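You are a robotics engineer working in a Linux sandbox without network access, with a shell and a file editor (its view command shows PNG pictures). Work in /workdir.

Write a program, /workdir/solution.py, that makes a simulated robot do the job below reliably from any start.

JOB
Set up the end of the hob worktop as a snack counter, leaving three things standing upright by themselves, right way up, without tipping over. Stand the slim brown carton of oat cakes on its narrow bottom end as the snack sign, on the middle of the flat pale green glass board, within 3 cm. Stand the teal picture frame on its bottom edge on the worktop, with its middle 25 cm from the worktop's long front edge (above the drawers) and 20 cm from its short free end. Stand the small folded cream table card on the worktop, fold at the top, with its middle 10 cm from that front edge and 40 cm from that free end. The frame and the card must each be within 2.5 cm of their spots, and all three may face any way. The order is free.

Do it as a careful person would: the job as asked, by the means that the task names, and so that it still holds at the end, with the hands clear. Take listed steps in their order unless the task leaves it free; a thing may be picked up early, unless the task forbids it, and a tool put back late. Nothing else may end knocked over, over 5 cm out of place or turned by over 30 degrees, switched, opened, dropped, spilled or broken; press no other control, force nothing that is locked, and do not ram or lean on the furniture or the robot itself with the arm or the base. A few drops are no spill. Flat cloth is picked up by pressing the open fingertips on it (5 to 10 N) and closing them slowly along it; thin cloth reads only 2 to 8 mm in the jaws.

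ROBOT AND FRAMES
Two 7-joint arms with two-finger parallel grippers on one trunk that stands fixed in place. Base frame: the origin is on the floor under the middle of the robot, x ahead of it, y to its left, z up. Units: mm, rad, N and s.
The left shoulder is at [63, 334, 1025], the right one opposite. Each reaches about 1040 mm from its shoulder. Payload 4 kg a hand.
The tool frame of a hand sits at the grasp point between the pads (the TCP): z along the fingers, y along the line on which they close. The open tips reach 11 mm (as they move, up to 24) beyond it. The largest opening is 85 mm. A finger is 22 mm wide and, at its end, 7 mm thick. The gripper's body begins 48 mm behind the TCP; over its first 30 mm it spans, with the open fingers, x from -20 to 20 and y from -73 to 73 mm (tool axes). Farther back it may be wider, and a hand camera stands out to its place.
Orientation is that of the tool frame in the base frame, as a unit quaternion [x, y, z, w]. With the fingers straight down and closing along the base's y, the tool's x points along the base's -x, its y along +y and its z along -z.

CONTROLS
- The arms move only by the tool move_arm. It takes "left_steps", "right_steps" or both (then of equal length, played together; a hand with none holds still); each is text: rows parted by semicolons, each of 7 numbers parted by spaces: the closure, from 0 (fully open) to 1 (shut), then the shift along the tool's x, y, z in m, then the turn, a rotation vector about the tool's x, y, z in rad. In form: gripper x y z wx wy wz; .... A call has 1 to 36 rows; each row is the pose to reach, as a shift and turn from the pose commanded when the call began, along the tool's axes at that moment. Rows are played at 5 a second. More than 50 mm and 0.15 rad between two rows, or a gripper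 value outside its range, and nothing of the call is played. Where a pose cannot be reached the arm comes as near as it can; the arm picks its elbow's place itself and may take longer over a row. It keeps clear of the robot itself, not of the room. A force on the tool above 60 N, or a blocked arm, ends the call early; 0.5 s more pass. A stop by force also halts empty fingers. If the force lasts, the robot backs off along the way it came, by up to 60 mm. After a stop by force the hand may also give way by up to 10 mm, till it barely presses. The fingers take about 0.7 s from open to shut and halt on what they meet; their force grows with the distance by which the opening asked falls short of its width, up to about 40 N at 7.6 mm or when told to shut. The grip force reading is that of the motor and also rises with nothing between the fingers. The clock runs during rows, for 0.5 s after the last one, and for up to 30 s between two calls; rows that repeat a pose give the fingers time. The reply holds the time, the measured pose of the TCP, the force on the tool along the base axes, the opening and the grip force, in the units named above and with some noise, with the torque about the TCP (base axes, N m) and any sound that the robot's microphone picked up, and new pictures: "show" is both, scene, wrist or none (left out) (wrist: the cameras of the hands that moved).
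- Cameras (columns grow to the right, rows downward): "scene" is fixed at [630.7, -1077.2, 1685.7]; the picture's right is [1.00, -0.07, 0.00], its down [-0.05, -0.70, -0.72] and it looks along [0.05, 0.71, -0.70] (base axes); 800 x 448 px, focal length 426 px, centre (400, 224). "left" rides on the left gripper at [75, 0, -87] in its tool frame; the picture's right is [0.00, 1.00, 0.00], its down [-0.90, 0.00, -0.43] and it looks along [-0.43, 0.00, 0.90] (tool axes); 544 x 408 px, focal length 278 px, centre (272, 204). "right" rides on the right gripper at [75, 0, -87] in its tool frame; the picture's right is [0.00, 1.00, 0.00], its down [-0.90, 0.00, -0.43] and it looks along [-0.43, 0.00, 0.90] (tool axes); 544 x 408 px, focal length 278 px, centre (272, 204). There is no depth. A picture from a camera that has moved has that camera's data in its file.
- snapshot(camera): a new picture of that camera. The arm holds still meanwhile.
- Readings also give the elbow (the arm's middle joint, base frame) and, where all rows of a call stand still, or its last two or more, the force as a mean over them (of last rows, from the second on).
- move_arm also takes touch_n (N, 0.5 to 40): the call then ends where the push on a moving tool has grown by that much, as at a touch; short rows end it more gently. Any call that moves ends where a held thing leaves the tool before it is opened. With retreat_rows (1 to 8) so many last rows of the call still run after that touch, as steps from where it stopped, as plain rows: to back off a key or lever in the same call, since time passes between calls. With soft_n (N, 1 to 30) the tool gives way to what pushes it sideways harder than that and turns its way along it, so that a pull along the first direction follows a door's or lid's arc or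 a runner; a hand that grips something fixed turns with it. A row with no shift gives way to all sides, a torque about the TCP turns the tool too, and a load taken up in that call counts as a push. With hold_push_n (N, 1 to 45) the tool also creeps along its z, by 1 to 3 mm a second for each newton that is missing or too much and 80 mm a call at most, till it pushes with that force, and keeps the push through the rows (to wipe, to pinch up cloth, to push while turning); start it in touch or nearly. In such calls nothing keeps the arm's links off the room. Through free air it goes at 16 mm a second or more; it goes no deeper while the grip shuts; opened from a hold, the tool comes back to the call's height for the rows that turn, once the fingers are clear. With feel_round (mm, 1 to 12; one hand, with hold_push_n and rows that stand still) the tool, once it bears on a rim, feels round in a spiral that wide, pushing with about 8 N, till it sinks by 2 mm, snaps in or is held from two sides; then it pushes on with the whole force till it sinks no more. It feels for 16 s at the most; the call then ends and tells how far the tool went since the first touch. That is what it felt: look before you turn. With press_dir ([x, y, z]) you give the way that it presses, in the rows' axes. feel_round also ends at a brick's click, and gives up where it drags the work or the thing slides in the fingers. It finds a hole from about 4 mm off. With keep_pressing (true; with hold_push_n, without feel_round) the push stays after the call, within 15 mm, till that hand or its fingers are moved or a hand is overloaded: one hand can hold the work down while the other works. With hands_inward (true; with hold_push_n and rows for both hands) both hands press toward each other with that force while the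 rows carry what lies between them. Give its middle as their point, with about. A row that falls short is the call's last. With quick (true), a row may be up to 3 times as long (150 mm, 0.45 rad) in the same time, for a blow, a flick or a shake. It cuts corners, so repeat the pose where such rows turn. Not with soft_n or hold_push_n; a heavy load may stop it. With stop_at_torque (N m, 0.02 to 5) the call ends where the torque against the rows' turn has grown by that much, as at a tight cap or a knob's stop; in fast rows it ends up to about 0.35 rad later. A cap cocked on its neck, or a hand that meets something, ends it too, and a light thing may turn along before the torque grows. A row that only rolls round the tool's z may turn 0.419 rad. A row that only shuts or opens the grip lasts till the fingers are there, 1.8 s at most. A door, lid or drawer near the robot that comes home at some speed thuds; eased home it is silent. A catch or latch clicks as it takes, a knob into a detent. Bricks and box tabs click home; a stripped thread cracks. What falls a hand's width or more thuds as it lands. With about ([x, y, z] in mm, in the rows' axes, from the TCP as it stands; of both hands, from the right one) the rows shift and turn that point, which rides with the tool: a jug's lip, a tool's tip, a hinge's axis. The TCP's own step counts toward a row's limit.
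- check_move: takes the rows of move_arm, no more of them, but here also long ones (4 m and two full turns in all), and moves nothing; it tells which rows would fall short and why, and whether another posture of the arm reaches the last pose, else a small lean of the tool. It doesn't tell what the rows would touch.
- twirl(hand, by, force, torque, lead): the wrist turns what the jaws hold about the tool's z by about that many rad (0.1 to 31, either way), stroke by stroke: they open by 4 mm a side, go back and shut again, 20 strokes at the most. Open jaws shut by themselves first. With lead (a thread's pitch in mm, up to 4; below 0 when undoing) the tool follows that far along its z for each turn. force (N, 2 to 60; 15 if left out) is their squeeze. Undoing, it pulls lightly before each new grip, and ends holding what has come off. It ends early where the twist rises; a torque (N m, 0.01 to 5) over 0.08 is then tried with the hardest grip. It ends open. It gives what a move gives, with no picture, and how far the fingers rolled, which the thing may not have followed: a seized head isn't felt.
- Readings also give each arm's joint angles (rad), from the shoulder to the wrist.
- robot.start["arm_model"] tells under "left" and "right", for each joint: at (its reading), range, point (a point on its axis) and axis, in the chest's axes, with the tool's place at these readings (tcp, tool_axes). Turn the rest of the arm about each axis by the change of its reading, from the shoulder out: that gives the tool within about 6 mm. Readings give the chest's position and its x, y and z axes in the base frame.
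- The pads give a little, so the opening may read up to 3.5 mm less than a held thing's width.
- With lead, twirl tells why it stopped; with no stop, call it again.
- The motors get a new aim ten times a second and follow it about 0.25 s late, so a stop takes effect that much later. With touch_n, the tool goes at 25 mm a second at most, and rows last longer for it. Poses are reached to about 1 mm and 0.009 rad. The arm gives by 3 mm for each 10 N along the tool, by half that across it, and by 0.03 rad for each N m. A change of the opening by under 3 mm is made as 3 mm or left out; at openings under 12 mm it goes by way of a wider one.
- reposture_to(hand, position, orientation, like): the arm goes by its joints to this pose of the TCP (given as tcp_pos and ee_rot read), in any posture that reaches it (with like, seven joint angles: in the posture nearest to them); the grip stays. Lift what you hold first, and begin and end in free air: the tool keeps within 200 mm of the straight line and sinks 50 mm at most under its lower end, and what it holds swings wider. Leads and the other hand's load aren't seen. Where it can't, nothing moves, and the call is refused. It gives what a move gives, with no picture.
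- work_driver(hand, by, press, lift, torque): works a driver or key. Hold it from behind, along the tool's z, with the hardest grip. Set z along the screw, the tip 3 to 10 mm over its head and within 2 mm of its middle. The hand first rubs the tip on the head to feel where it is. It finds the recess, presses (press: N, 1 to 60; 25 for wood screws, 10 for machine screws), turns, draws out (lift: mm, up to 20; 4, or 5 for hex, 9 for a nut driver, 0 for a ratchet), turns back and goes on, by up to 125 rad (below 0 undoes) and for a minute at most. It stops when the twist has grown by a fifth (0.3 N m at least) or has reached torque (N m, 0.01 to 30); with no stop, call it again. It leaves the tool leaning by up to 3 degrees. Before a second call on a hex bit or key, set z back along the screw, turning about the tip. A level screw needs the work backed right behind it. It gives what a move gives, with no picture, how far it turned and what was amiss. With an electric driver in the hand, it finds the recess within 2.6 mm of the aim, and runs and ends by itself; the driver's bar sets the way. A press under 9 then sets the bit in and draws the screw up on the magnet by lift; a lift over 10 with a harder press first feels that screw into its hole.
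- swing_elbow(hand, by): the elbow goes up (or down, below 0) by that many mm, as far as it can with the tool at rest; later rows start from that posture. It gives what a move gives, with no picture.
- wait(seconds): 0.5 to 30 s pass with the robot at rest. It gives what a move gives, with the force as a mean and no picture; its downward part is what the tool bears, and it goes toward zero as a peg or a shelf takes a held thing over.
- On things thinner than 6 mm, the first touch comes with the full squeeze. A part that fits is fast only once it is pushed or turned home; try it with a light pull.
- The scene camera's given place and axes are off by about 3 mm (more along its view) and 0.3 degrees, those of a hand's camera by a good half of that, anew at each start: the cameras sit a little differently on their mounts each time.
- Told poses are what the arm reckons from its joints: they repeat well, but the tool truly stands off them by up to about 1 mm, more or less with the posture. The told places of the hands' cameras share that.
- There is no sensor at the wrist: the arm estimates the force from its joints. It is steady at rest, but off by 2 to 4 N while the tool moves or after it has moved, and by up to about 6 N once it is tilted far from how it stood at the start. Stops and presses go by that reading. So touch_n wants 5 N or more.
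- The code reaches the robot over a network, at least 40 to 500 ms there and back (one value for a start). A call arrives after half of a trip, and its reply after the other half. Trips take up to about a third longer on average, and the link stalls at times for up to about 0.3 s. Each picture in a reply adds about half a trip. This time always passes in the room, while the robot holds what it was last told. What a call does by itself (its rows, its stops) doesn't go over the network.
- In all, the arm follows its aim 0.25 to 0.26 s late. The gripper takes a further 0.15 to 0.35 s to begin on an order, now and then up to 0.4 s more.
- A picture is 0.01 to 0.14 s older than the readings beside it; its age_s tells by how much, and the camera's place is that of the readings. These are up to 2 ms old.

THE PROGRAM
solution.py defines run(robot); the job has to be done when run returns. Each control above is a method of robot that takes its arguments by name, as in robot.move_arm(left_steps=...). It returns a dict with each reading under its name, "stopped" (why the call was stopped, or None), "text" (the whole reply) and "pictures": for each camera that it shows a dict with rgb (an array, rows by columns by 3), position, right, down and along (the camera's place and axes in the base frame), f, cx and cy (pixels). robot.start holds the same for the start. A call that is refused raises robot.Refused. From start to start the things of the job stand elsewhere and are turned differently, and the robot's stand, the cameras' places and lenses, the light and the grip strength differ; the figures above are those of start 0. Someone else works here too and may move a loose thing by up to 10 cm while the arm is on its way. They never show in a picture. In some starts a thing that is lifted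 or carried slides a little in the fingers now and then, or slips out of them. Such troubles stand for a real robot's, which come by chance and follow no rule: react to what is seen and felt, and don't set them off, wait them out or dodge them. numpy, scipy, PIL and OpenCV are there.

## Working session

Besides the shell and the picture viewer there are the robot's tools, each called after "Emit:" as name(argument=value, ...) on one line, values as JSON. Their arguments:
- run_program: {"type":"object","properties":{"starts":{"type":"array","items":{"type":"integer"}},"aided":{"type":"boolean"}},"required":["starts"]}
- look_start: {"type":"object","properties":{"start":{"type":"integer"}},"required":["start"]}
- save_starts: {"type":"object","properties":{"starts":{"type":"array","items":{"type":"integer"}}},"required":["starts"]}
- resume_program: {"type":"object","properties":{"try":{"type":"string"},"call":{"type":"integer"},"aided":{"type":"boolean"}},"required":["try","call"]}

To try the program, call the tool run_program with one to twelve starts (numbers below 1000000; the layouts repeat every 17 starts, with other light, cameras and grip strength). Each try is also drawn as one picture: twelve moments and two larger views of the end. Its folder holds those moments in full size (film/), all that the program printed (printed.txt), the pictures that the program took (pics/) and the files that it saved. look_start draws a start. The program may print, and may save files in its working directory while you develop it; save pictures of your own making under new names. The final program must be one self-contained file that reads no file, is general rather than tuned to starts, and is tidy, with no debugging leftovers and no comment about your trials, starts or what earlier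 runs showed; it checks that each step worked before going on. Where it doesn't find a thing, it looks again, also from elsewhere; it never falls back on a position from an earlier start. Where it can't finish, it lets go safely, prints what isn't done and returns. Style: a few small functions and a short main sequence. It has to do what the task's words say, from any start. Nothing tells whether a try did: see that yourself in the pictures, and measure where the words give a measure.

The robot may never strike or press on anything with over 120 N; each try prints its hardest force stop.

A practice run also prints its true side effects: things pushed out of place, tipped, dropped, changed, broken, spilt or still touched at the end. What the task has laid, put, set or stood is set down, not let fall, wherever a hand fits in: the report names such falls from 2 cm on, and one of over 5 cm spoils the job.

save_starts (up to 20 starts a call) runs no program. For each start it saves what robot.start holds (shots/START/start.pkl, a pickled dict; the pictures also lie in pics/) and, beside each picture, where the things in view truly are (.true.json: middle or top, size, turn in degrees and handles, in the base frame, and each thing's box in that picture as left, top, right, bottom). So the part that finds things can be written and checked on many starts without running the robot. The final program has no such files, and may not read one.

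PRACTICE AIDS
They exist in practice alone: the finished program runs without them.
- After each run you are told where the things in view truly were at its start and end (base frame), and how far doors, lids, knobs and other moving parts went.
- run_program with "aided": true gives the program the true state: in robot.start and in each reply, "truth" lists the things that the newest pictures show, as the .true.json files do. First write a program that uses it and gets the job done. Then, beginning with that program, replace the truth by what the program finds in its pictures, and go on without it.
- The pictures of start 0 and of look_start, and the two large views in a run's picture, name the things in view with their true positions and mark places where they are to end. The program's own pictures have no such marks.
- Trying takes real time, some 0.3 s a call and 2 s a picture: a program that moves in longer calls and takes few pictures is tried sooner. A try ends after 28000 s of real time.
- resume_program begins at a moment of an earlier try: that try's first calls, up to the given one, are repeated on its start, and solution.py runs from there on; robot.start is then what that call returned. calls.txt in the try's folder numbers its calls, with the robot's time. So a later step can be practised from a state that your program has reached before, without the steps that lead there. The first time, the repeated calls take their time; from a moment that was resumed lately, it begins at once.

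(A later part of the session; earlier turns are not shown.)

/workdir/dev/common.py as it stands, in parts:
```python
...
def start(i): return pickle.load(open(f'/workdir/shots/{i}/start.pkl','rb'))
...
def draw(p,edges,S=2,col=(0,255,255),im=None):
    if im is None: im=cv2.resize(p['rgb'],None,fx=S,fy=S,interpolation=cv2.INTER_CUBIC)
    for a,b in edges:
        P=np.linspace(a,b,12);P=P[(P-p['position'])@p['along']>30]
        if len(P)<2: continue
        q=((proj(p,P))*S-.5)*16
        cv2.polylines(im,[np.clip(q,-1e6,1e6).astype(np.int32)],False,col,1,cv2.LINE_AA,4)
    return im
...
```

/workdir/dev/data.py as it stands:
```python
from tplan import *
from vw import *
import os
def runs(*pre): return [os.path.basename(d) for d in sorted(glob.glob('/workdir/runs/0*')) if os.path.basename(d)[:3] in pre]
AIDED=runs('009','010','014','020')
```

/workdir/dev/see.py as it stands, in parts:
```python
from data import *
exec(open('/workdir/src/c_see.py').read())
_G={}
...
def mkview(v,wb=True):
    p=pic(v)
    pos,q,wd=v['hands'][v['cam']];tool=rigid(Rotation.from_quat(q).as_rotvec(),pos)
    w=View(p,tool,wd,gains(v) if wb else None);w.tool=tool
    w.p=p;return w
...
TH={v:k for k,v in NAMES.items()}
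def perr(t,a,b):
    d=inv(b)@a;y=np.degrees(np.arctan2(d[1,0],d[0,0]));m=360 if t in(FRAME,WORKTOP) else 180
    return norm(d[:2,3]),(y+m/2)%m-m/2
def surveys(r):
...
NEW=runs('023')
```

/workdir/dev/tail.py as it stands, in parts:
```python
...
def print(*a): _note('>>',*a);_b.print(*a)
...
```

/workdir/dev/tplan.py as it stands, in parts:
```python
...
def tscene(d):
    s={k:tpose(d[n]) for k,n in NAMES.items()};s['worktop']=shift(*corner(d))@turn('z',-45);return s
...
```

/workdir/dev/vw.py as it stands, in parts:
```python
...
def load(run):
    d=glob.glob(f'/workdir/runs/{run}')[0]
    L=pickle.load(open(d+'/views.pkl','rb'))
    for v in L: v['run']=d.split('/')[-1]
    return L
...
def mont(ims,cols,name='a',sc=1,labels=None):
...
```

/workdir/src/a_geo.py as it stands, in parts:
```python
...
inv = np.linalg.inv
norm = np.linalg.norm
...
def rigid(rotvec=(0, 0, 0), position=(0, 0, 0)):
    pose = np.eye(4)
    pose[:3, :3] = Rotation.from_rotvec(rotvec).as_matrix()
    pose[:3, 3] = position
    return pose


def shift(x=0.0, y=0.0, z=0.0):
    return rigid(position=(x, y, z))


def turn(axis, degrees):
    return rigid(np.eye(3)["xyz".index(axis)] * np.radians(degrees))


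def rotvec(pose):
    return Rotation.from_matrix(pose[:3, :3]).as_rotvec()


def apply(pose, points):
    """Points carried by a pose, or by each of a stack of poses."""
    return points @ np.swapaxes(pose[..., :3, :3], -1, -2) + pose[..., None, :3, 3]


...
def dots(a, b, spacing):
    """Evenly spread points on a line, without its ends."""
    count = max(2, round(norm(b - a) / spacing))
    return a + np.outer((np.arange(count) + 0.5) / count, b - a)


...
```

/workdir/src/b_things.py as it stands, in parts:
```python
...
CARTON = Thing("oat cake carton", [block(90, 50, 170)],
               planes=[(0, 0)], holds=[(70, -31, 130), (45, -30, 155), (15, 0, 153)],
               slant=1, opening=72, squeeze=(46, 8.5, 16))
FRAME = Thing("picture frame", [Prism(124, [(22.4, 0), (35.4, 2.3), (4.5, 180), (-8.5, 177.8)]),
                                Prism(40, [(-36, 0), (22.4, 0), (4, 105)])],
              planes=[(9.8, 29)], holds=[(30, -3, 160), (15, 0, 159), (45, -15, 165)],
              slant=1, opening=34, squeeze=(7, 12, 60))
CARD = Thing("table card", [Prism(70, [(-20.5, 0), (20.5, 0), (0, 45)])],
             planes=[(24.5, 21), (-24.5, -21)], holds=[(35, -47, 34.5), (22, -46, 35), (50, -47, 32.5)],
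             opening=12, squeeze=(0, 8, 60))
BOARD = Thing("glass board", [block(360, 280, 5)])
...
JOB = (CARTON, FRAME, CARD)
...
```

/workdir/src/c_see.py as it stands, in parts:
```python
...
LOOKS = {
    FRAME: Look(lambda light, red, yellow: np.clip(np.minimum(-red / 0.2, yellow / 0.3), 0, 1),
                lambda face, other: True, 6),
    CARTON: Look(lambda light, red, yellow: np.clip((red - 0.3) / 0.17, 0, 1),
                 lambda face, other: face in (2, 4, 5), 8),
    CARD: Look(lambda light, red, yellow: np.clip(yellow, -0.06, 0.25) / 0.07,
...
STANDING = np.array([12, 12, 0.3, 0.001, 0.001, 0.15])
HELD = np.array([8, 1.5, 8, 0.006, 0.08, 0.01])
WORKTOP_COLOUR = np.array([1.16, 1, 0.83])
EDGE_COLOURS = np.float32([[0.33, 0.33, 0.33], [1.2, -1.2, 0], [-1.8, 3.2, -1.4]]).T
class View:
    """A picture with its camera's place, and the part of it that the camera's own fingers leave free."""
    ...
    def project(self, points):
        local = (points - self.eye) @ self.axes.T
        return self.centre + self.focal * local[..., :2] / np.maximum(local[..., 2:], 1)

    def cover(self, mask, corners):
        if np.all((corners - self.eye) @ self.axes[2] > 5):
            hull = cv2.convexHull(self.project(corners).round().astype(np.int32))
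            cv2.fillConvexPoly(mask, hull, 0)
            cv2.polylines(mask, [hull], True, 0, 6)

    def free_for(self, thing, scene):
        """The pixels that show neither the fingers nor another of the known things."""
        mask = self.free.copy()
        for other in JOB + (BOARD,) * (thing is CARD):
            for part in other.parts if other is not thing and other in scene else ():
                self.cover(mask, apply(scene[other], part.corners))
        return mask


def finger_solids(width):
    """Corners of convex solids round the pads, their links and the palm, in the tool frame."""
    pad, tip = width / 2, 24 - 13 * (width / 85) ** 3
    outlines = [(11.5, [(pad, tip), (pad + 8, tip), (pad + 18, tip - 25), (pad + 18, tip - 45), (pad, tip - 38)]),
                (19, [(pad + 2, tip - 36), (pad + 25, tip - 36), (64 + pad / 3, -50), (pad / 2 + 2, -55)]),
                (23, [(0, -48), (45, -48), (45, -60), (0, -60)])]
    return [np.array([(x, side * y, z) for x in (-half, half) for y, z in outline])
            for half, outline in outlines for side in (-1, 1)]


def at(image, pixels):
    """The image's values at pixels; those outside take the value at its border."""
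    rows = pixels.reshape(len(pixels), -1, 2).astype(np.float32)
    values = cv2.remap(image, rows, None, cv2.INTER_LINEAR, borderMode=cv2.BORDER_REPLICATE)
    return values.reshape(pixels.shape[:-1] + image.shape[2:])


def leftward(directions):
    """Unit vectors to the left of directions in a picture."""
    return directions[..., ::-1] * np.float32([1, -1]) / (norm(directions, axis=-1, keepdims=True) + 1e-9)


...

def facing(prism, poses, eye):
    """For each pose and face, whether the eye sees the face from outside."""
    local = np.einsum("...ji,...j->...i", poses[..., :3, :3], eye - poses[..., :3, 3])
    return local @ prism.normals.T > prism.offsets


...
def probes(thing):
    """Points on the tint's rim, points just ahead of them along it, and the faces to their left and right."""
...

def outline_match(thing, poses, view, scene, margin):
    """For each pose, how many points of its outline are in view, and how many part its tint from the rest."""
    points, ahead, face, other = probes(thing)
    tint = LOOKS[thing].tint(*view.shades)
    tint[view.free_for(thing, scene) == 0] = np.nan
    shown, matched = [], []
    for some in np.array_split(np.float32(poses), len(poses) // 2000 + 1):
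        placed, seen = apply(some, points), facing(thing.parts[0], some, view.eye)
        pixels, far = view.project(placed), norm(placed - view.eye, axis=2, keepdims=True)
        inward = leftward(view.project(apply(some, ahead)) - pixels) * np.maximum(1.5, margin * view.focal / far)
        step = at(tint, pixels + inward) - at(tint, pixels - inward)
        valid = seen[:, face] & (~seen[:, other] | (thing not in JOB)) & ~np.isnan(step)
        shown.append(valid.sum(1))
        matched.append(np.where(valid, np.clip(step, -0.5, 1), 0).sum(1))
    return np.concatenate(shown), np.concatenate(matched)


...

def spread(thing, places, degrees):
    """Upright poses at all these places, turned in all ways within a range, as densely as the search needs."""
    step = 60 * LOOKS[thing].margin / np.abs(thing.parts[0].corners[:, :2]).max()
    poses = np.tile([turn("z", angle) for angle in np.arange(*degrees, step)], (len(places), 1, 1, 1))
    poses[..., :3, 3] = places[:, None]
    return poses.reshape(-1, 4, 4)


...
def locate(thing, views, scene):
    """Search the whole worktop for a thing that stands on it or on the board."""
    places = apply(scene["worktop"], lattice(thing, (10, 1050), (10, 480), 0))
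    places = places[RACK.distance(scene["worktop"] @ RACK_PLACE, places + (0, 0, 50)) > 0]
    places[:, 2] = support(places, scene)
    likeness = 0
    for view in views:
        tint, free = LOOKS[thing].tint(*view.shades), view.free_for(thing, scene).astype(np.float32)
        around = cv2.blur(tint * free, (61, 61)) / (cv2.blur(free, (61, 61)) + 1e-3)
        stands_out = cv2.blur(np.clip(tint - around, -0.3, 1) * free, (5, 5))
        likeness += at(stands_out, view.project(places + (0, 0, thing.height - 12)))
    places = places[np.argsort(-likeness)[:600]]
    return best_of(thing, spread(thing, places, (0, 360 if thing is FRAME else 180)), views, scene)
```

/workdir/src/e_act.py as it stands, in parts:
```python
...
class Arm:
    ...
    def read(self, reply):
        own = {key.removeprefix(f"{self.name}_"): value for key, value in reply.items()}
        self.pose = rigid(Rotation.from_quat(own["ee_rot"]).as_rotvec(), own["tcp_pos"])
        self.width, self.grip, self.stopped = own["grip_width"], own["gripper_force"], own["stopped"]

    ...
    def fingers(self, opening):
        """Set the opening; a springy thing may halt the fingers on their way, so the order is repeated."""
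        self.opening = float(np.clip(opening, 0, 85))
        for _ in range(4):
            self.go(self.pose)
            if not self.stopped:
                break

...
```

View /workdir/v/a.png

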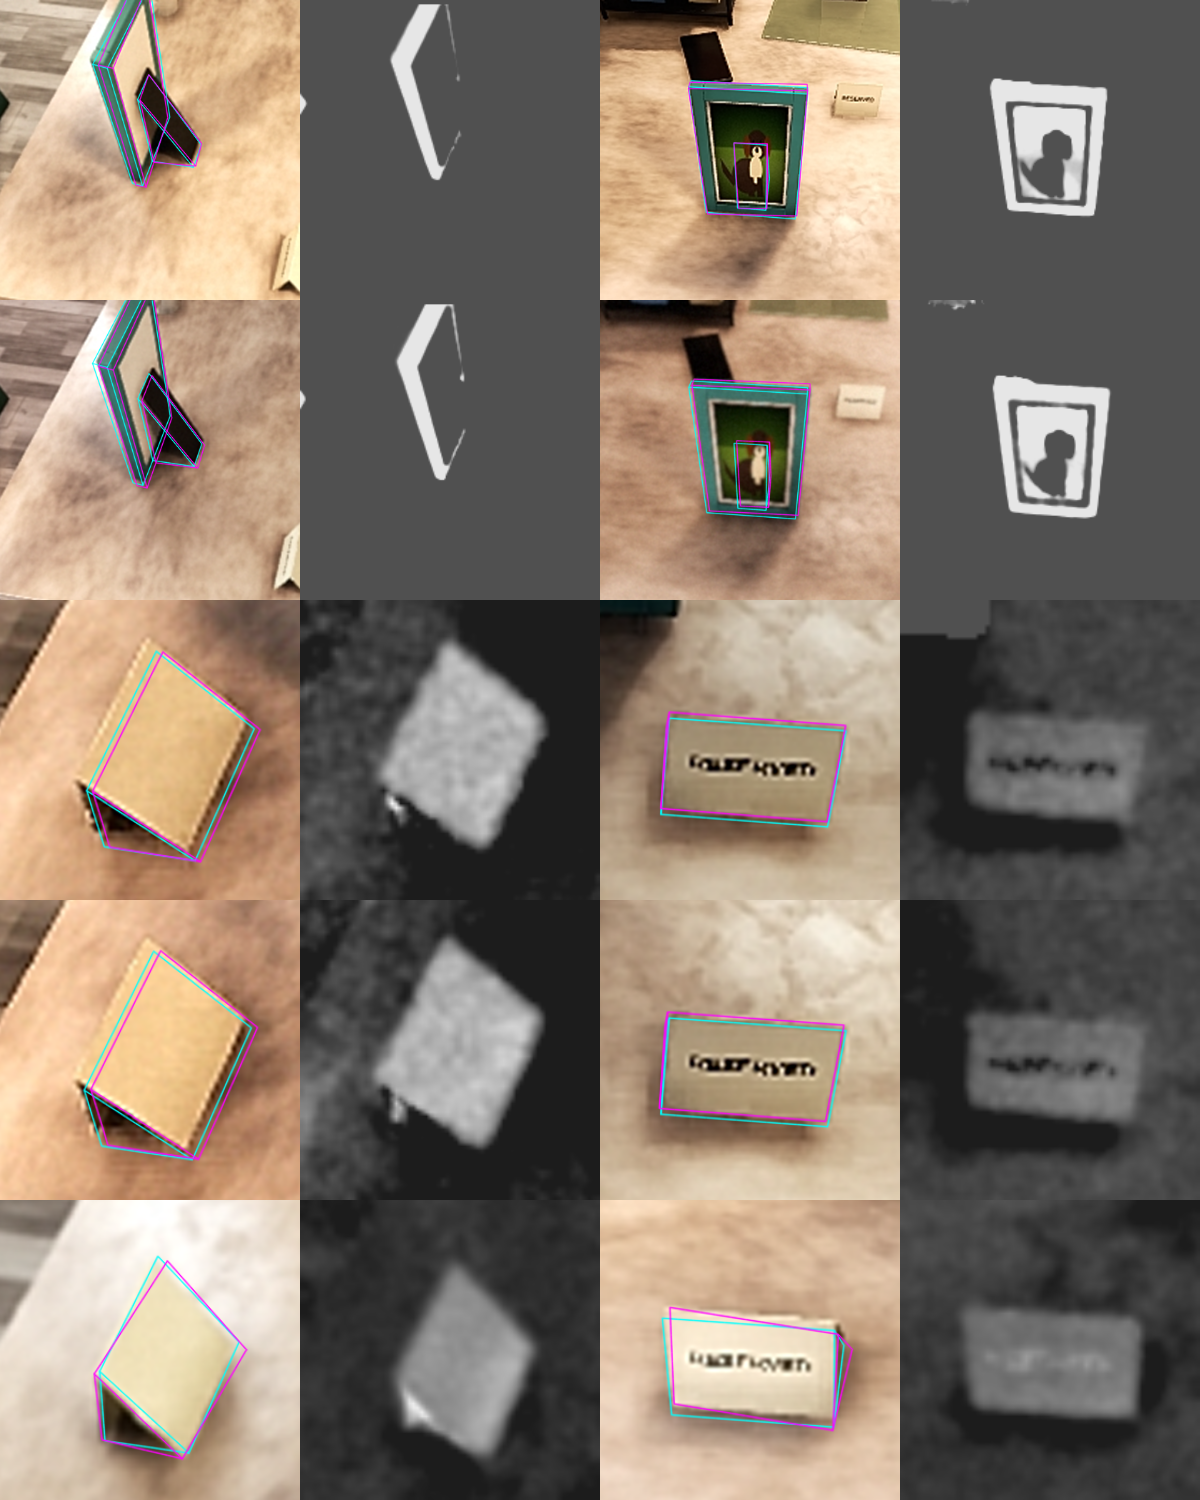

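```bash
cd /workdir && python3 - <<'E'
p='src/c_see.py';s=open(p).read()
a=s.index("def outline_match");b=s.index("def spread")
new='''def outline_match(thing, poses, view, tint, margin):
    """For each pose, how many points of its outline are in view, and how many part its tint from the rest."""
    points, ahead, face, other = probes(thing)
    shown, matched = [], []
    for some in np.array_split(np.float32(poses), len(poses) // 2000 + 1):
        placed, seen = apply(some, points), facing(thing.parts[0], some, view.eye)
        pixels, far = view.project(placed), norm(placed - view.eye, axis=2, keepdims=True)
        inward = leftward(view.project(apply(some, ahead)) - pixels) * np.maximum(1.5, margin * view.focal / far)
        step = at(tint, pixels + inward) - at(tint, pixels - inward)
        valid = seen[:, face] & (~seen[:, other] | (thing not in JOB)) & ~np.isnan(step)
        shown.append(valid.sum(1))
        matched.append(np.where(valid, np.clip(step, -0.5, 1), 0).sum(1))
    return np.concatenate(shown), np.concatenate(matched)


def outline_score(thing, poses, view, tint, margin):
    shown, matched = outline_match(thing, poses, view, tint, margin)
    return matched - 0.3 * shown


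def nudged(pose, steps):
    """The pose after each step (mm along, rad about its own axes)."""
    moves = np.tile(np.eye(4), (len(steps), 1, 1))
    moves[:, :3, :3], moves[:, :3, 3] = Rotation.from_rotvec(steps[:, 3:]).as_matrix(), steps[:, :3]
    return pose @ moves


def fit_outline(thing, pose, view, tint, freedom):
    """Search round a pose, ever more finely, in the three ways in which it is freest."""
    radius = norm(thing.parts[0].corners, axis=1).max() / 2
    steps = np.zeros((7 ** 3, 6))
    steps[:, freedom > (5, 5, 5, 0.05, 0.05, 0.05)] = list(itertools.product(range(-3, 4), repeat=3))
    for margin in LOOKS[thing].margin * np.array([1, 0.5, 0.25]):
        poses = nudged(pose, steps * margin * 0.6 / (1, 1, 1, radius, radius, radius))
        score = outline_score(thing, poses, view, tint, margin)
        pose = poses[np.argmax(score - 0.004 * (abs(score.max()) + 1) * norm(steps, axis=1) ** 2)]
    return pose


def edge_marks(thing, pose, view, tint):
    """Short pieces of the thing's edges that the view shows: five points each, in the thing's frame."""
    prism, rim = thing.parts[0], LOOKS[thing].rim
    seen, pieces = facing(prism, pose, view.eye), [np.empty((0, 5, 3))]
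    for a, b, face, other in prism.edges:
        doubled = seen[other] and other < face and (rim(other, face) or thing is CARTON)
        if seen[face] and (rim(face, other) or thing is CARTON) and not doubled:
            line = dots(a, b, 0.25)
            pixels = view.project(apply(pose, line))
            run = np.r_[0, np.cumsum(np.minimum(norm(np.diff(pixels, axis=0), axis=1), 3))]
            points = line[np.searchsorted(run, np.arange(2, run[-1] - 2, 2.5))]
            pieces.append(points[:len(points) // 5 * 5].reshape(-1, 5, 3))
    pieces = np.vstack(pieces)
    return pieces[~np.isnan(at(tint, view.project(apply(pose, pieces)))).any(1)] if len(pieces) else pieces


def edge_offsets(view, pose, pieces, reach):
    """For each piece its normal in the picture, the pixels along it to the likeliest edge, and its strength."""
    pixels = view.project(apply(pose, pieces))
    normal = leftward(pixels[:, -1] - pixels[:, 0])
    across = np.arange(-2 * reach - 1, 2 * reach + 1.1, 0.25)
    profile = at(view.colours, pixels[:, :, None] + normal[:, None, None] * across[:, None]).mean(1)
    slope, across = norm(profile[:, 8:] - profile[:, :-8], axis=2) / 2, across[4:-4]
    peak = (slope >= np.roll(slope, 1, 1)) & (slope >= np.roll(slope, -1, 1))
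    peak[:, [0, -1]] = False
    strength = peak * slope ** 2 / (slope ** 2 + 30)
    best = np.argmax(strength * slope ** 0.25 * np.exp(-0.5 * (across / reach) ** 2), axis=1)
    return normal, across[best], strength[np.arange(len(best)), best]


def fit_edges(guess, view, pieces, freedom):
    """Draw the pose onto the picture's edges, heeding stray ones less and less."""
    pose, total = guess, np.zeros(6)
    for reach in (5, 4, 3, 2, 2, 1.5, 1.5):
        normal, offset, strength = edge_offsets(view, pose, pieces, reach)
        moved = view.project(apply(nudged(pose, np.diag(freedom) / 100), pieces[:, 2]))
        slope = 100 * ((moved - view.project(apply(pose, pieces[:, 2]))) * normal).sum(2)
        step = np.zeros(6)
        for _ in range(4):
            weighted = slope * strength / (1 + ((offset - step @ slope) / (0.6 * reach)) ** 2) ** 2
            step = np.linalg.solve(weighted @ slope.T + np.eye(6), weighted @ offset - total)
        total += step
        pose = nudged(guess, total[None] * freedom)[0]
    return pose


def fit(thing, view, guess, scene, freedom):
    """The pose near a guess that fits one view best, and how well its outline and edges fit (0 to 1)."""
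    tint = view.tint(thing, scene)
    pose = fit_outline(thing, guess, view, tint, freedom)
    pieces = edge_marks(thing, pose, view, tint)
    fit.last = (0, 0, 0, 0)
    if len(pieces) < 4:
        return pose, 0
    pose = fit_edges(pose, view, pieces, freedom)
    _, offset, strength = edge_offsets(view, pose, pieces, 1.5)
    [shown], [matched] = outline_match(thing, pose[None], view, tint, LOOKS[thing].margin / 2)
    fit.last = (strength[abs(offset) < 2].sum() / (len(pieces) + 2), len(pieces), matched / (shown + 2), shown)
    return pose, (strength[abs(offset) < 2].sum() / (len(pieces) + 2) + matched / (shown + 2)) / 2


def blend(thing, views, guess, scene, freedom):
    """The mean of the poses near a guess that the views show, and how much they tell together."""
    poses, fits = zip(*(fit(thing, view, guess, scene, freedom) for view in views))
    weights = np.maximum(np.array(fits) - FAIR, 0)
    blend.last = fits
    if not weights.any():
        return None, 0
    steps = [np.r_[step[:3, 3], rotvec(step)] for step in inv(guess) @ np.array(poses)]
    return nudged(guess, np.average(steps, 0, weights ** 2)[None])[0], weights.sum()


def follow(thing, views, guess, scene, freedom=STANDING):
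    """The thing's pose near a guess, or None if the views don't show it there."""
    return blend(thing, views, guess, scene, freedom)[0]


def best_of(thing, poses, views, scene):
    """The pose, near one of many, at which the views show the thing; None if they don't."""
    score = sum(outline_score(thing, poses, view, view.tint(thing, scene), LOOKS[thing].margin) for view in views)
    found = []
    for _ in range(4):
        guess = poses[np.argmax(score)]
        found.append((*blend(thing, views, guess, scene, STANDING), blend.last))
        score[(norm(poses[:, :3, 3] - guess[:3, 3], axis=1) < 20) & (poses[:, :3, 0] @ guess[:3, 0] > 0.9)] = -np.inf
    best_of.last = found
    return max(found, key=lambda pair: pair[1])[0]


'''
s=s[:a]+new+s[b:]
old=s[s.index("    def free_for"):s.index("def finger_solids")]
s=s.replace(old,'''    def tint(self, thing, scene):
        """How much each pixel looks like the thing; not a number where the fingers or other known things are."""
        mask = self.free.copy()
        for other in JOB + (BOARD,) * (thing is CARD):
            for part in other.parts if other is not thing and other in scene else ():
                self.cover(mask, apply(scene[other], part.corners))
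        return np.where(mask, LOOKS[thing].tint(*self.shades), np.float32(np.nan))


''')
s=s.replace('''        tint, free = LOOKS[thing].tint(*view.shades), view.free_for(thing, scene).astype(np.float32)
        around = cv2.blur(tint * free, (61, 61)) / (cv2.blur(free, (61, 61)) + 1e-3)
        stands_out = cv2.blur(np.clip(tint - around, -0.3, 1) * free, (5, 5))
''','''        tint = view.tint(thing, scene)
        around = cv2.blur(np.nan_to_num(tint), (61, 61)) / (cv2.blur(np.float32(~np.isnan(tint)), (61, 61)) + 1e-3)
        stands_out = cv2.blur(np.nan_to_num(np.clip(tint - around, -0.3, 1)), (5, 5))
''')
s=s.replace("WORKTOP_COLOUR =","FAIR = 0.35\nWORKTOP_COLOUR =",1)
open(p,'w').write(s)
E
cat > dev/t_loc.py <<'E'
from see import *
def erase(w,t,T):
    m=np.ones_like(w.free)
    for part in t.parts: w.cover(m,apply(T[t],part.corners))
    u=copy.copy(w);u.free=w.free*cv2.erode(m,np.ones((5,5),np.uint8));return u
import copy
if __name__=='__main__':
  E={};R=NEW if len(sys.argv)<2 else runs(*sys.argv[1:])
  for r in R:
    SS=surveys(r)
    for k,S in enumerate(SS):
        if k not in(0,len(SS)//2,len(SS)-1): continue
        ws=[mkview(v) for v in S];T=tscene(S[-1]['truth']);sc={'worktop':T['worktop']}
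        for t in (FRAME,BOARD,CARTON,CARD):
            locate(t,[erase(w,t,T) for w in ws],sc);a=max(best_of.last,key=lambda f:f[1])
            t0=time.time();p=locate(t,ws,sc)
            if p is None: print(r,k,t.name,'NONE');sc[t]=T[t];continue
            sc[t]=p;e=perr(t,p,T[t])
            F=sorted(best_of.last,key=lambda f:-f[1]);f=F[0]
            wrong=max([g[1] for g in F if g[0] is not None and(perr(t,g[0],T[t])[0]>15 or abs(perr(t,g[0],T[t])[1])>15)],default=0)
            E.setdefault(t.name,[]).append([e[0],abs(e[1]),f[1],max(f[2]),wrong,a[1],time.time()-t0])
            if e[0]>7 or abs(e[1])>4 or f[1]<.35 or wrong>f[1]*.7: print(r[-4:],k,t.name[-5:],'%.1f %.1f'%e,np.round(f[2],2),'wrong %.2f'%wrong)
            if a[1]>.15: print('   absent',r[-4:],k,t.name[-5:],(inv(T['worktop'])@a[0])[:2,3].round(),np.round(a[2],2))
  print('pos yaw sum best wrong absent time; min/50/90/max')
  for n,e in E.items(): print(n,len(e),np.percentile(e,[0,50,90,100],axis=0).T.round(2).tolist())
E
cat > dev/t_near.py <<'E'
from see import *
rng=np.random.default_rng(0)
R=NEW+runs('020') if len(sys.argv)<2 else runs(*sys.argv[1:])
E={}
for r in R:
    k=0
    for v in load(r):
        if v['phase'][0] not in('approach','carry_out'): continue
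        t=TH[v['phase'][1]];T=tscene(v['truth']);w=mkview(v)
        d=norm(w.tool[:3,3]-T[t][:3,3]-[0,0,t.height]);k=k+1 if v['phase']==last else 0
        if v['phase'][0]=='carry_out': k=0
        last=v['phase']
        g=T[t]@shift(*rng.normal(0,3,2))@turn('z',rng.normal(0,2))
        p,q=fit(t,w,g,T,STANDING);L=fit.last;e=inv(T[t])@p;y=perr(t,p,T[t])[1]
        a=rng.uniform(0,7);g=T[t]@shift(*rng.uniform(25,100)*np.array([np.cos(a),np.sin(a)]))
        p2,q2=fit(t,w,g,T,STANDING);
        if norm(p2[:3,3]-g[:3,3])>12: q2=0
        E.setdefault((t.name[-5:],k%6),[]).append([abs(e[0,3]),abs(e[1,3]),abs(y),q,L[0],L[2],q2])
        if norm(e[:2,3])>5 or abs(y)>3 or q<.45: print(r[-4:],v['call'],t.name[-5:],k,e[:2,3].round(1),round(y,1),np.round(L,2))
        if q2>.35: print('    false',r[-4:],v['call'],t.name[-5:],k,(inv(T[t])@p2)[:2,3].round(),np.round(fit.last,2))
print('x y yaw (50/max) | q E T (min/50) | false max')
for n,e in sorted(E.items()):
    e=np.array(e);print(n,len(e),np.percentile(e[:,:3],[50,100],axis=0).T.round(1).tolist(),np.percentile(e[:,3:6],[0,50],axis=0).T.round(2).tolist(),e[:,6].max().round(2))
E
sed -i 's/^    k=0$/    k=0;last=None/' dev/t_near.py
cd dev; (python3 t_loc.py > /tmp/loc.txt 2>&1 &); python3 t_near.py; sleep 200; cat /tmp/loc.txt
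```

```text
1008 25 arton 5 [ 7.3 -1.1] 3.2 [ 0.31 50.    0.52 15.  ]
1008 123  card 1 [4.8 1.5] -1.8 [ 0.68 29.    0.78 16.  ]
1008 125  card 2 [6.9 2.8] -0.2 [ 0.64 33.    0.81 16.  ]
1008 127  card 3 [6.9 3.2] -0.1 [ 0.58 27.    0.83 16.  ]
1008 129  card 4 [6.6 2.7] -0.3 [ 0.57 30.    0.87 16.  ]
1008 131  card 5 [7.  2.8] -0.4 [ 0.6 31.   0.8 13. ]
    false 1010 130  card 5 [-18.  -0.] [ 0.67 39.    0.58 10.  ]
    false 1014 23 arton 4 [-50.  -2.] [ 0.5  26.    0.43  5.  ]
    false 1014 67 frame 2 [-67.  -1.] [ 0.71 15.    0.36 28.  ]
    false 1014 115  card 0 [26.  1.] [ 0.52 13.    0.31 16.  ]
1021 17 frame 1 [14.3  1.8] 0.0 [ 0.82 28.    0.5  38.  ]
    false 1024 79 frame 5 [78. -0.] [ 0.39 35.    0.43 12.  ]
1024 113  card 1 [ 2.7 -0.4] -4.2 [ 0.64 22.    0.77 16.  ]
1024 115  card 2 [ 2.1 -1.1] -4.2 [ 0.61 24.    0.7  16.  ]
1024 117  card 3 [5.1 0.7] -0.2 [ 0.53 28.    0.76 16.  ]
1024 121  card 5 [5.1 0.8] 0.0 [ 0.7  43.    0.71 16.  ]
1025 156  card 2 [ 1.4 -0.6] -4.0 [ 0.61 24.    0.83 16.  ]
1038 20 frame 2 [4.3 3.1] 0.1 [ 0.9 32.   0.8 18. ]
1038 22 frame 3 [4. 3.] -0.1 [ 0.85 35.    0.89 16.  ]
1038 24 frame 4 [4.7 3.5] -0.1 [ 0.71 38.    0.88 14.  ]
1038 26 frame 5 [5.2 2.4] 0.3 [ 0.49 41.    0.87 13.  ]
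1038 57 arton 5 [3.2 4.3] 0.1 [ 0.49 47.    0.38 13.  ]
    false 1038 86 arton 10 [-58. -62.] [ 0.59 30.    0.25  4.  ]
1038 88 arton 11 [2.7 4.6] 0.1 [ 0.48 49.    0.4  13.  ]
    false 1038 134 frame 2 [31.  2.] [ 0.73 36.    0.5  18.  ]
1038 169 frame 10 [3.9 3.5] -0.2 [ 0.72 38.    0.83 10.  ]
1038 171 frame 11 [4.1 3.1] 0.6 [ 0.6  35.    0.85 11.  ]
1038 219  card 1 [8.2 4.1] 0.1 [ 0.68 30.    0.87 16.  ]
1038 221  card 2 [7.9 4. ] -0.0 [ 0.51 24.    0.74 16.  ]
1038 223  card 3 [8.  3.8] 0.4 [ 0.67 37.    0.78 16.  ]
1038 225  card 4 [8.1 3.9] -0.0 [ 0.52 30.    0.66 16.  ]
1038 227  card 5 [8.  4.2] -0.2 [ 0.6  30.    0.57 13.  ]
    false rt40 72 frame 3 [54. -0.] [ 0.63 44.    0.44 16.  ]
rt40 113  card 2 [-2.5 -0.7] -3.6 [ 0.69 27.    0.87 16.  ]
rt46 132  card 2 [1.9 0.1] 3.1 [ 0.75 27.    0.85 16.  ]
rt46 134  card 3 [1.1 0.4] 3.9 [ 0.56 30.    0.83 15.  ]
x y yaw (50/max) | q E T (min/50) | false max
(' card', 0) 23 [[0.8, 3.8], [0.8, 3.6], [0.6, 2.6]] [[0.67, 0.81], [0.66, 0.78], [0.64, 0.83]] 0.42
(' card', 1) 18 [[0.6, 8.2], [0.6, 4.1], [0.5, 4.2]] [[0.7, 0.79], [0.61, 0.83], [0.69, 0.78]] 0.25
(' card', 2) 18 [[1.3, 7.9], [0.6, 4.0], [0.6, 4.2]] [[0.63, 0.8], [0.51, 0.78], [0.67, 0.82]] 0.29
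(' card', 3) 16 [[0.9, 8.0], [0.6, 3.8], [0.4, 3.9]] [[0.62, 0.78], [0.53, 0.79], [0.61, 0.8]] 0.32
(' card', 4) 16 [[1.3, 8.1], [1.0, 3.9], [0.5, 2.8]] [[0.59, 0.79], [0.46, 0.77], [0.66, 0.85]] 0.33
(' card', 5) 12 [[1.6, 8.0], [0.6, 4.2], [0.2, 1.1]] [[0.59, 0.77], [0.6, 0.73], [0.57, 0.86]] 0.62
('arton', 0) 24 [[0.9, 4.2], [1.3, 2.5], [0.2, 0.9]] [[0.73, 0.87], [0.76, 0.85], [0.68, 0.89]] 0.22
('arton', 1) 19 [[1.3, 3.7], [1.3, 3.3], [0.2, 1.6]] [[0.62, 0.9], [0.48, 0.89], [0.76, 0.9]] 0.17
('arton', 2) 19 [[1.2, 3.9], [1.0, 3.3], [0.2, 0.9]] [[0.63, 0.88], [0.48, 0.88], [0.79, 0.89]] 0.28
('arton', 3) 19 [[1.2, 3.8], [0.9, 3.3], [0.2, 1.5]] [[0.63, 0.78], [0.5, 0.65], [0.76, 0.89]] 0.22
('arton', 4) 19 [[1.3, 4.0], [0.7, 3.0], [0.2, 1.0]] [[0.62, 0.71], [0.5, 0.58], [0.72, 0.87]] 0.46
('arton', 5) 14 [[1.6, 7.3], [1.7, 4.6], [0.1, 3.2]] [[0.41, 0.72], [0.31, 0.56], [0.38, 0.85]] 0.22
('frame', 0) 22 [[0.7, 4.6], [1.5, 3.0], [0.1, 0.8]] [[0.85, 0.91], [0.8, 0.91], [0.81, 0.92]] 0.25
('frame', 1) 18 [[1.0, 14.3], [1.5, 3.0], [0.1, 0.6]] [[0.66, 0.9], [0.76, 0.9], [0.5, 0.89]] 0.06
('frame', 2) 18 [[1.1, 4.3], [1.4, 3.1], [0.1, 0.7]] [[0.85, 0.91], [0.83, 0.93], [0.8, 0.89]] 0.61
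('frame', 3) 18 [[1.2, 4.0], [1.3, 3.0], [0.1, 0.4]] [[0.81, 0.89], [0.74, 0.92], [0.85, 0.88]] 0.54
('frame', 4) 18 [[1.5, 4.7], [1.2, 3.5], [0.1, 0.5]] [[0.72, 0.84], [0.6, 0.84], [0.8, 0.86]] 0.28
('frame', 5) 14 [[1.2, 5.2], [1.3, 3.1], [0.2, 0.6]] [[0.68, 0.87], [0.49, 0.93], [0.76, 0.85]] 0.41
```

```bash
cat /tmp/loc.txt; cd /workdir/dev; cat > t_m.py <<'E'
from see import *
ims=[];lab=[]
for r in ('023_start1008','023_start1038','023_start1010','023_start1014'):
    L=load(r)
    S=surveys(r)[0];A=[v for v in L if v['phase']==['approach','table card']]
    for v in (S[1],A[0]):
        w=mkview(v);wd=v['hands']['right'][2];Z=3
        im=cv2.resize(w.p['rgb'],None,fx=Z,fy=Z,interpolation=cv2.INTER_CUBIC)
        tip=24-13*(wd/85)**3
        for s in(-1,1):
            P=apply(w.tool,np.array([(11,s*wd/2,tip),(11,s*(wd/2+7),tip),(-11,s*(wd/2+7),tip),(-11,s*wd/2,tip),(11,s*wd/2,tip),(11,s*wd/2,tip-37)]))
            draw(w.p,list(zip(P,P[1:])),Z,(0,255,255),im)
        ims.append(im[Z*215:Z*335,Z*110:Z*434] if wd>50 else cv2.resize(im[Z*210:Z*290,Z*164:Z*380],(972,360)));lab.append((r[-4:],wd,w.p['f']))
mont(ims,2,sc=.75,labels=lab)
E
python3 t_m.py
```

```text
(no output)
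```

View /workdir/v/a.png

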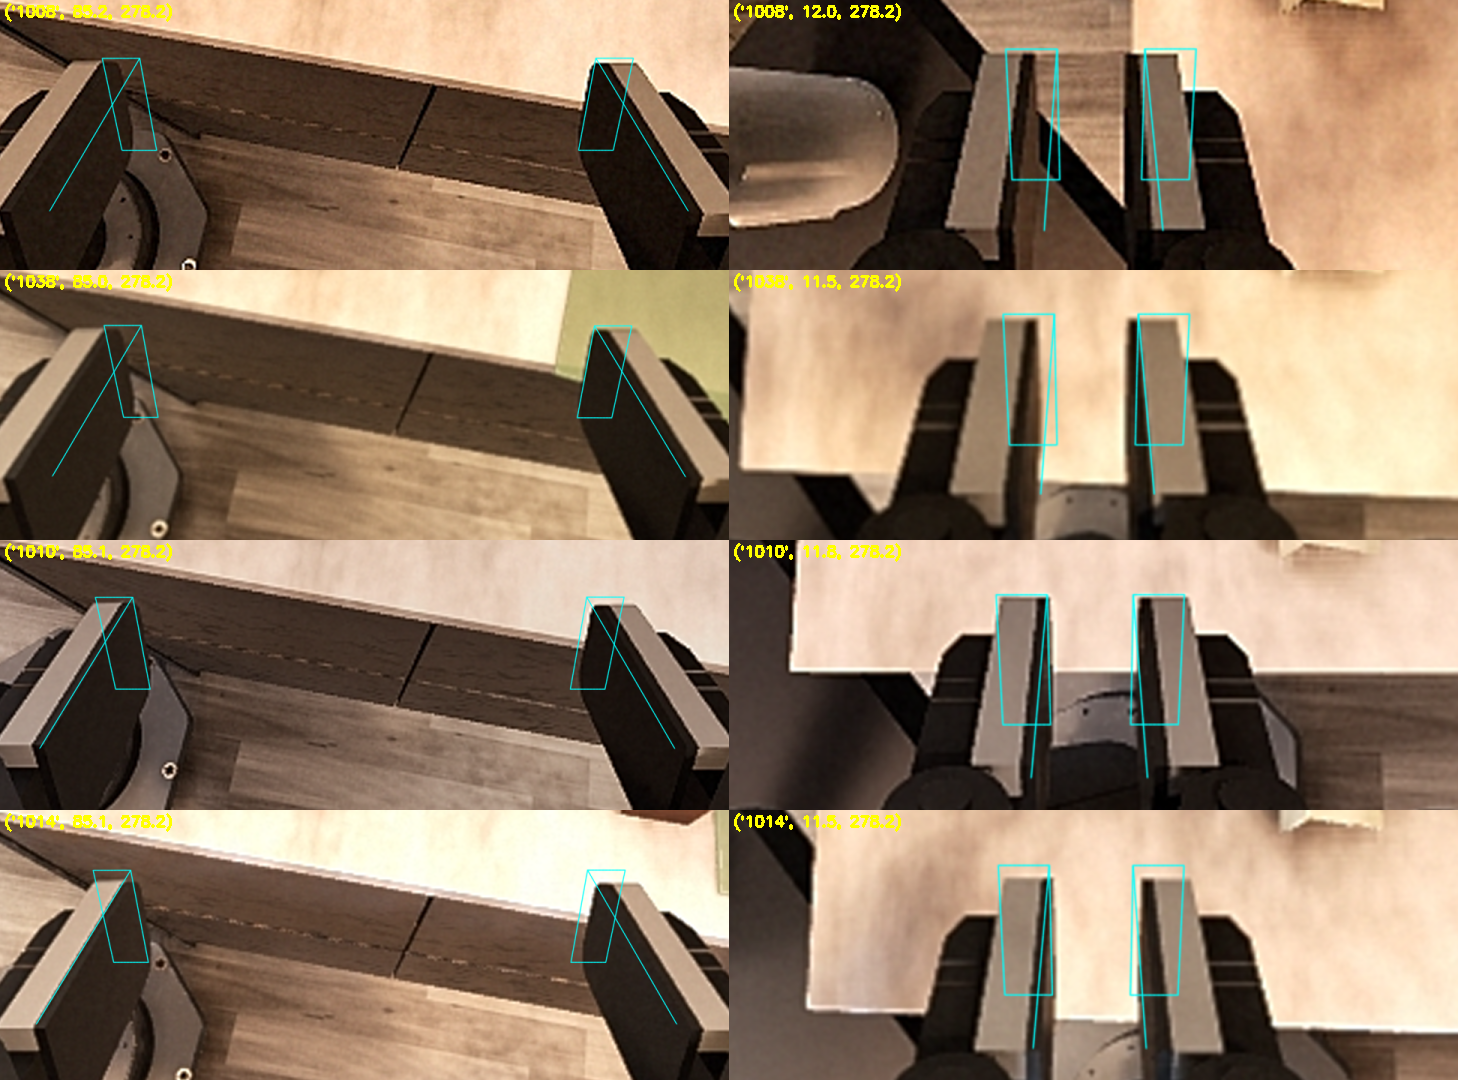

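```bash
cd /workdir; cat /tmp/loc.txt; cd dev; cat > t_m.py <<'E'
from see import *
ims=[];lab=[]
def rect(w,x):
    ys=np.arange(30,65,.125);zs=np.arange(20,-40,-.125);out=[]
    for s in(-1,1):
        P=np.stack(np.broadcast_arrays(x,s*ys[None,::s],zs[:,None]),-1)
        out.append(at(w.p['rgb'].astype(np.float32),w.project(apply(w.tool,P))))
    im=np.clip(np.hstack(out)*1.6,0,255).astype(np.uint8)
    for z in(10,0,-10,-20,-30): im[int((20-z)*8),::6]=(255,255,0)
    for y in(40,45,50,55): im[::6,280+(y-30)*8]=(255,255,0);im[::6,279-(y-30)*8]=(255,255,0)
    return im
for r in ('023_start1010','023_start1014'):
    L=load(r);S=surveys(r)[0]
    for v in (S[1],L[0]): ims.append(rect(mkview(v),11))
mont(ims,2)
E
python3 t_m.py
```

```text
   absent 1010 0 board [851. 144.] [0.59 0.26 0.  ]
   absent 1010 0  card [301.  24.] [0.   0.35 0.55]
   absent 1010 2 board [858. 144.] [0.59 0.23 0.  ]
   absent 1010 2  card [323.  24.] [0.   0.18 0.52]
   absent 1010 3 board [869. 144.] [0.54 0.15 0.  ]
   absent 1014 0 board [828. 141.] [0.67 0.31 0.  ]
   absent 1014 2 board [829. 141.] [0.68 0.   0.  ]
   absent 1014 2  card [745.  26.] [0.53 0.4  0.  ]
   absent 1014 3 board [839. 143.] [0.68 0.   0.  ]
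   absent 1020 0  card [375.  25.] [0.   0.17 0.68]
   absent 1021 3 arton [263. 311.] [0.07 0.07 0.51]
   absent 1024 0 board [908. 202.] [0.55 0.   0.  ]
   absent 1024 0  card [1047.  247.] [0.53 0.   0.  ]
   absent 1025 0 board [896. 202.] [0.56 0.43 0.  ]
   absent 1025 4 board [876. 244.] [0.35 0.51 0.46]
   absent 1028 0 board [833. 261.] [0.2  0.44 0.51]
   absent 1028 0  card [136.  24.] [0.   0.48 0.42]
   absent 1028 2 board [826. 347.] [0.43 0.43 0.  ]
   absent 1028 3 board [818. 276.] [0.22 0.37 0.5 ]
   absent 1032 0 board [824. 280.] [0.23 0.38 0.57]
   absent 1032 2 board [832. 144.] [0.62 0.31 0.  ]
   absent 1032 4 board [835. 144.] [0.63 0.3  0.  ]
   absent 1032 4  card [423.  25.] [0.   0.13 0.55]
1038 3  card 4.0 -5.2 [0.65 0.75 0.  ] wrong 0.48
   absent 1038 6 arton [262. 308.] [0.06 0.08 0.52]
   absent 1038 6  card [415.  26.] [0.   0.32 0.59]
   absent rt43 0 board [875. 218.] [0.19 0.54 0.  ]
   absent rt43 3 board [885. 198.] [0.51 0.14 0.  ]
pos yaw sum best wrong absent time; min/50/90/max
picture frame 36 [[0.47, 1.94, 2.95, 4.8], [0.08, 0.56, 1.5, 2.55], [0.73, 0.88, 1.34, 1.47], [0.8, 0.88, 0.9, 0.91], [0.0, 0.27, 0.46, 0.78], [0.0, 0.0, 0.0, 0.02], [2.28, 2.68, 2.84, 2.91]]
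glass board 36 [[0.71, 3.63, 4.69, 5.4], [0.01, 0.21, 0.59, 1.37], [0.92, 1.42, 1.47, 1.51], [0.8, 0.87, 0.91, 0.92], [0.0, 0.0, 0.75, 0.91], [0.0, 0.14, 0.28, 0.33], [0.25, 0.29, 0.32, 0.33]]
oat cake carton 36 [[0.32, 2.65, 5.35, 6.09], [0.01, 0.28, 0.63, 1.29], [0.44, 0.71, 1.05, 1.15], [0.77, 0.83, 0.86, 0.91], [0.0, 0.14, 0.27, 0.41], [0.0, 0.0, 0.13, 0.17], [0.32, 0.37, 0.39, 0.4]]
table card 36 [[0.34, 1.94, 3.82, 4.89], [0.02, 0.71, 2.22, 5.22], [0.41, 0.78, 1.09, 1.29], [0.55, 0.77, 0.82, 0.84], [0.0, 0.0, 0.19, 0.48], [0.0, 0.06, 0.2, 0.33], [0.39, 0.44, 0.48, 0.5]]
```

View /workdir/v/a.png

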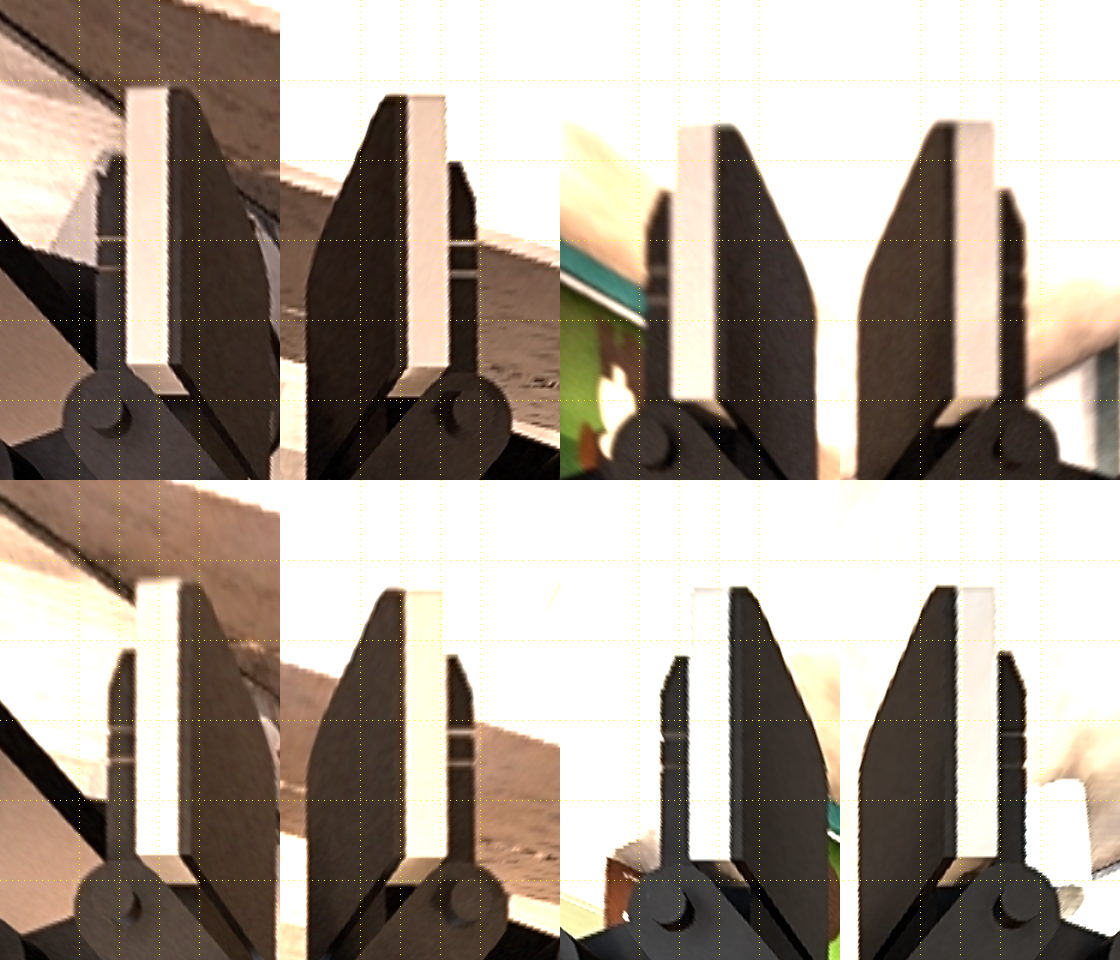

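```bash
cd /workdir && python3 - <<'E'
p='src/c_see.py';s=open(p).read()
s=s.replace('''def facing(''','''def mount_error(view, tool):
    """How far the camera sits off its told place (tool axes), from the light strips on the open fingers."""
    (near, far), (low, high) = STRIP
    marks = [(y, z, way, 0) for z in np.linspace(low + 2, -4, 8) for y, way in ((near, 1), (far, -1))]
    marks += [(y, z, 0, way) for y in np.linspace(near - 1.5, far - 1, 4) for z, way in ((low, 1), (high, -1))]
    points = np.array([(11, side * y, z) for side in (-1, 1) for y, z, _, _ in marks])
    inward = np.array([(0, side * y, z) for side in (-1, 1) for _, _, y, z in marks])
    best = np.zeros(3)
    for spacing, margin in ((0.8, 1), (0.15, 0.5)):
        errors = best + spacing * np.array(list(itertools.product(range(-11, 12), repeat=3)))
        inside, outside = (at(view.rgb[..., 1], view.project(apply(tool, points + way * inward - errors[:, None])))
                           for way in (margin, -margin))
        step = np.where(inward[:, 1], inside - outside, abs(inside - outside))
        best = errors[np.argmax(step.sum(1))]
    return best


def facing(''')
s=s.replace("WORKTOP_COLOUR =","STRIP = (44.5, 49.5), (-26.5, 7.5)\nWORKTOP_COLOUR =",1)
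open(p,'w').write(s)
E
cd dev; cat > t_cal.py <<'E'
from see import *
ids=sorted(int(x) for x in os.listdir('/workdir/shots'));M={}
for i in ids:
    s=start(i)
    for c in('left','right'):
        tool=rigid(Rotation.from_quat(s[c+'_ee_rot']).as_rotvec(),s[c+'_tcp_pos'])
        M[i,c]=mount_error(View(s['pictures'][c],tool,85),tool)
A=np.array(list(M.values()));print(len(A),A.mean(0).round(2),A.std(0).round(2),A.min(0).round(1),A.max(0).round(1))
for r in NEW:
    i=int(r.split('start')[1]);S=surveys(r)[0]
    print(i,'R',M[i,'right'].round(1),*[mount_error(w,w.tool).round(1) for w in map(mkview,S[:2])],'L',M[i,'left'].round(1),*[mount_error(w,w.tool).round(1) for w in map(mkview,S[2:])])
E
time python3 t_cal.py
```

```text
114 [ 0.29  0.07 -0.09] [1.38 1.12 1.94] [-4.3 -2.3 -5.3] [2.8 2.4 4.6]
1008 R [-4.2  2.   3.2] [-3.2  2.9  3.4] [-3.6  2.4  3.4] L [ 1.8  0.  -1.5] [ 1.  -0.3 -2.1]
1009 R [ 0.6  0.  -1.3] [ 1.   1.9 -2. ] [ 0.3  2.1 -2.4] L [-0.2 -0.3 -2.6] [-1.1 -1.3 -2.9]
1010 R [ 0.4  0.5 -0.5] [-1.1 -0.3 -0.8] [-0.6 -1.  -0.2] L [-1.   0.3  4.3] [-1.2  1.3  4. ]
1014 R [ 1.9 -0.2  1. ] [-0.6 -1.   0.2] [ 0.3 -1.5  0.2] L [ 0.6 -0.3  0.6] [0.5 0.4 1. ]
1020 R [ 1.5 -0.3  1.2] [0.6 1.9 1.4] [1.1 1.1 0.4] L [ 1.5  1.  -3.8] [ 0.5  0.3 -4.9]
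1021 R [ 2.7 -0.5  0.4] [ 0.8  1.9 -0.6] [ 0.6  0.5 -0.8] L [-0.5  0.3  0.5] [-1.1 -0.2  0.2]
1024 R [-1.2  1.1  4.6] [-3.2  0.3  4. ] [-2.9 -0.6  4.6] L [-1.  -0.3  1.2] [-1.1  0.2  1.4]
1025 R [-2.   1.3  4.4] [-2.  -0.3  4.1] [-1.9 -0.2  4.8] L [ 1.6 -1.9 -2.3] [ 0.5 -1.2 -2.6]
1028 R [ 1.5  0.4 -2.9] [ 0.6 -1.2 -3.4] [ 0.8 -1.3 -3.2] L [-0.8 -2.3  1.5] [-1.6 -1.2  1.5]
1032 R [ 2.7  1.1 -0.4] [ 0.3  0.8 -1.8] [ 0.6  0.2 -1.1] L [ 0.  -1.  -1.9] [ 0.2 -1.2 -2.3]
1038 R [-4.3  2.1  3.2] [-3.8  1.1  3.7] [-3.5  2.1  3.4] L [ 1.9 -0.3 -2.9] [ 0.5  0.3 -3.4]
43 R [ 1.3  0.  -1. ] [ 0.  -1.6 -1.6] [ 0.2 -1.9 -0.6] L [ 1.6 -2.1 -5.3] [ 1.6 -1.8 -5. ]
real	0m25.409s
user	0m23.047s
sys	0m3.205s
```

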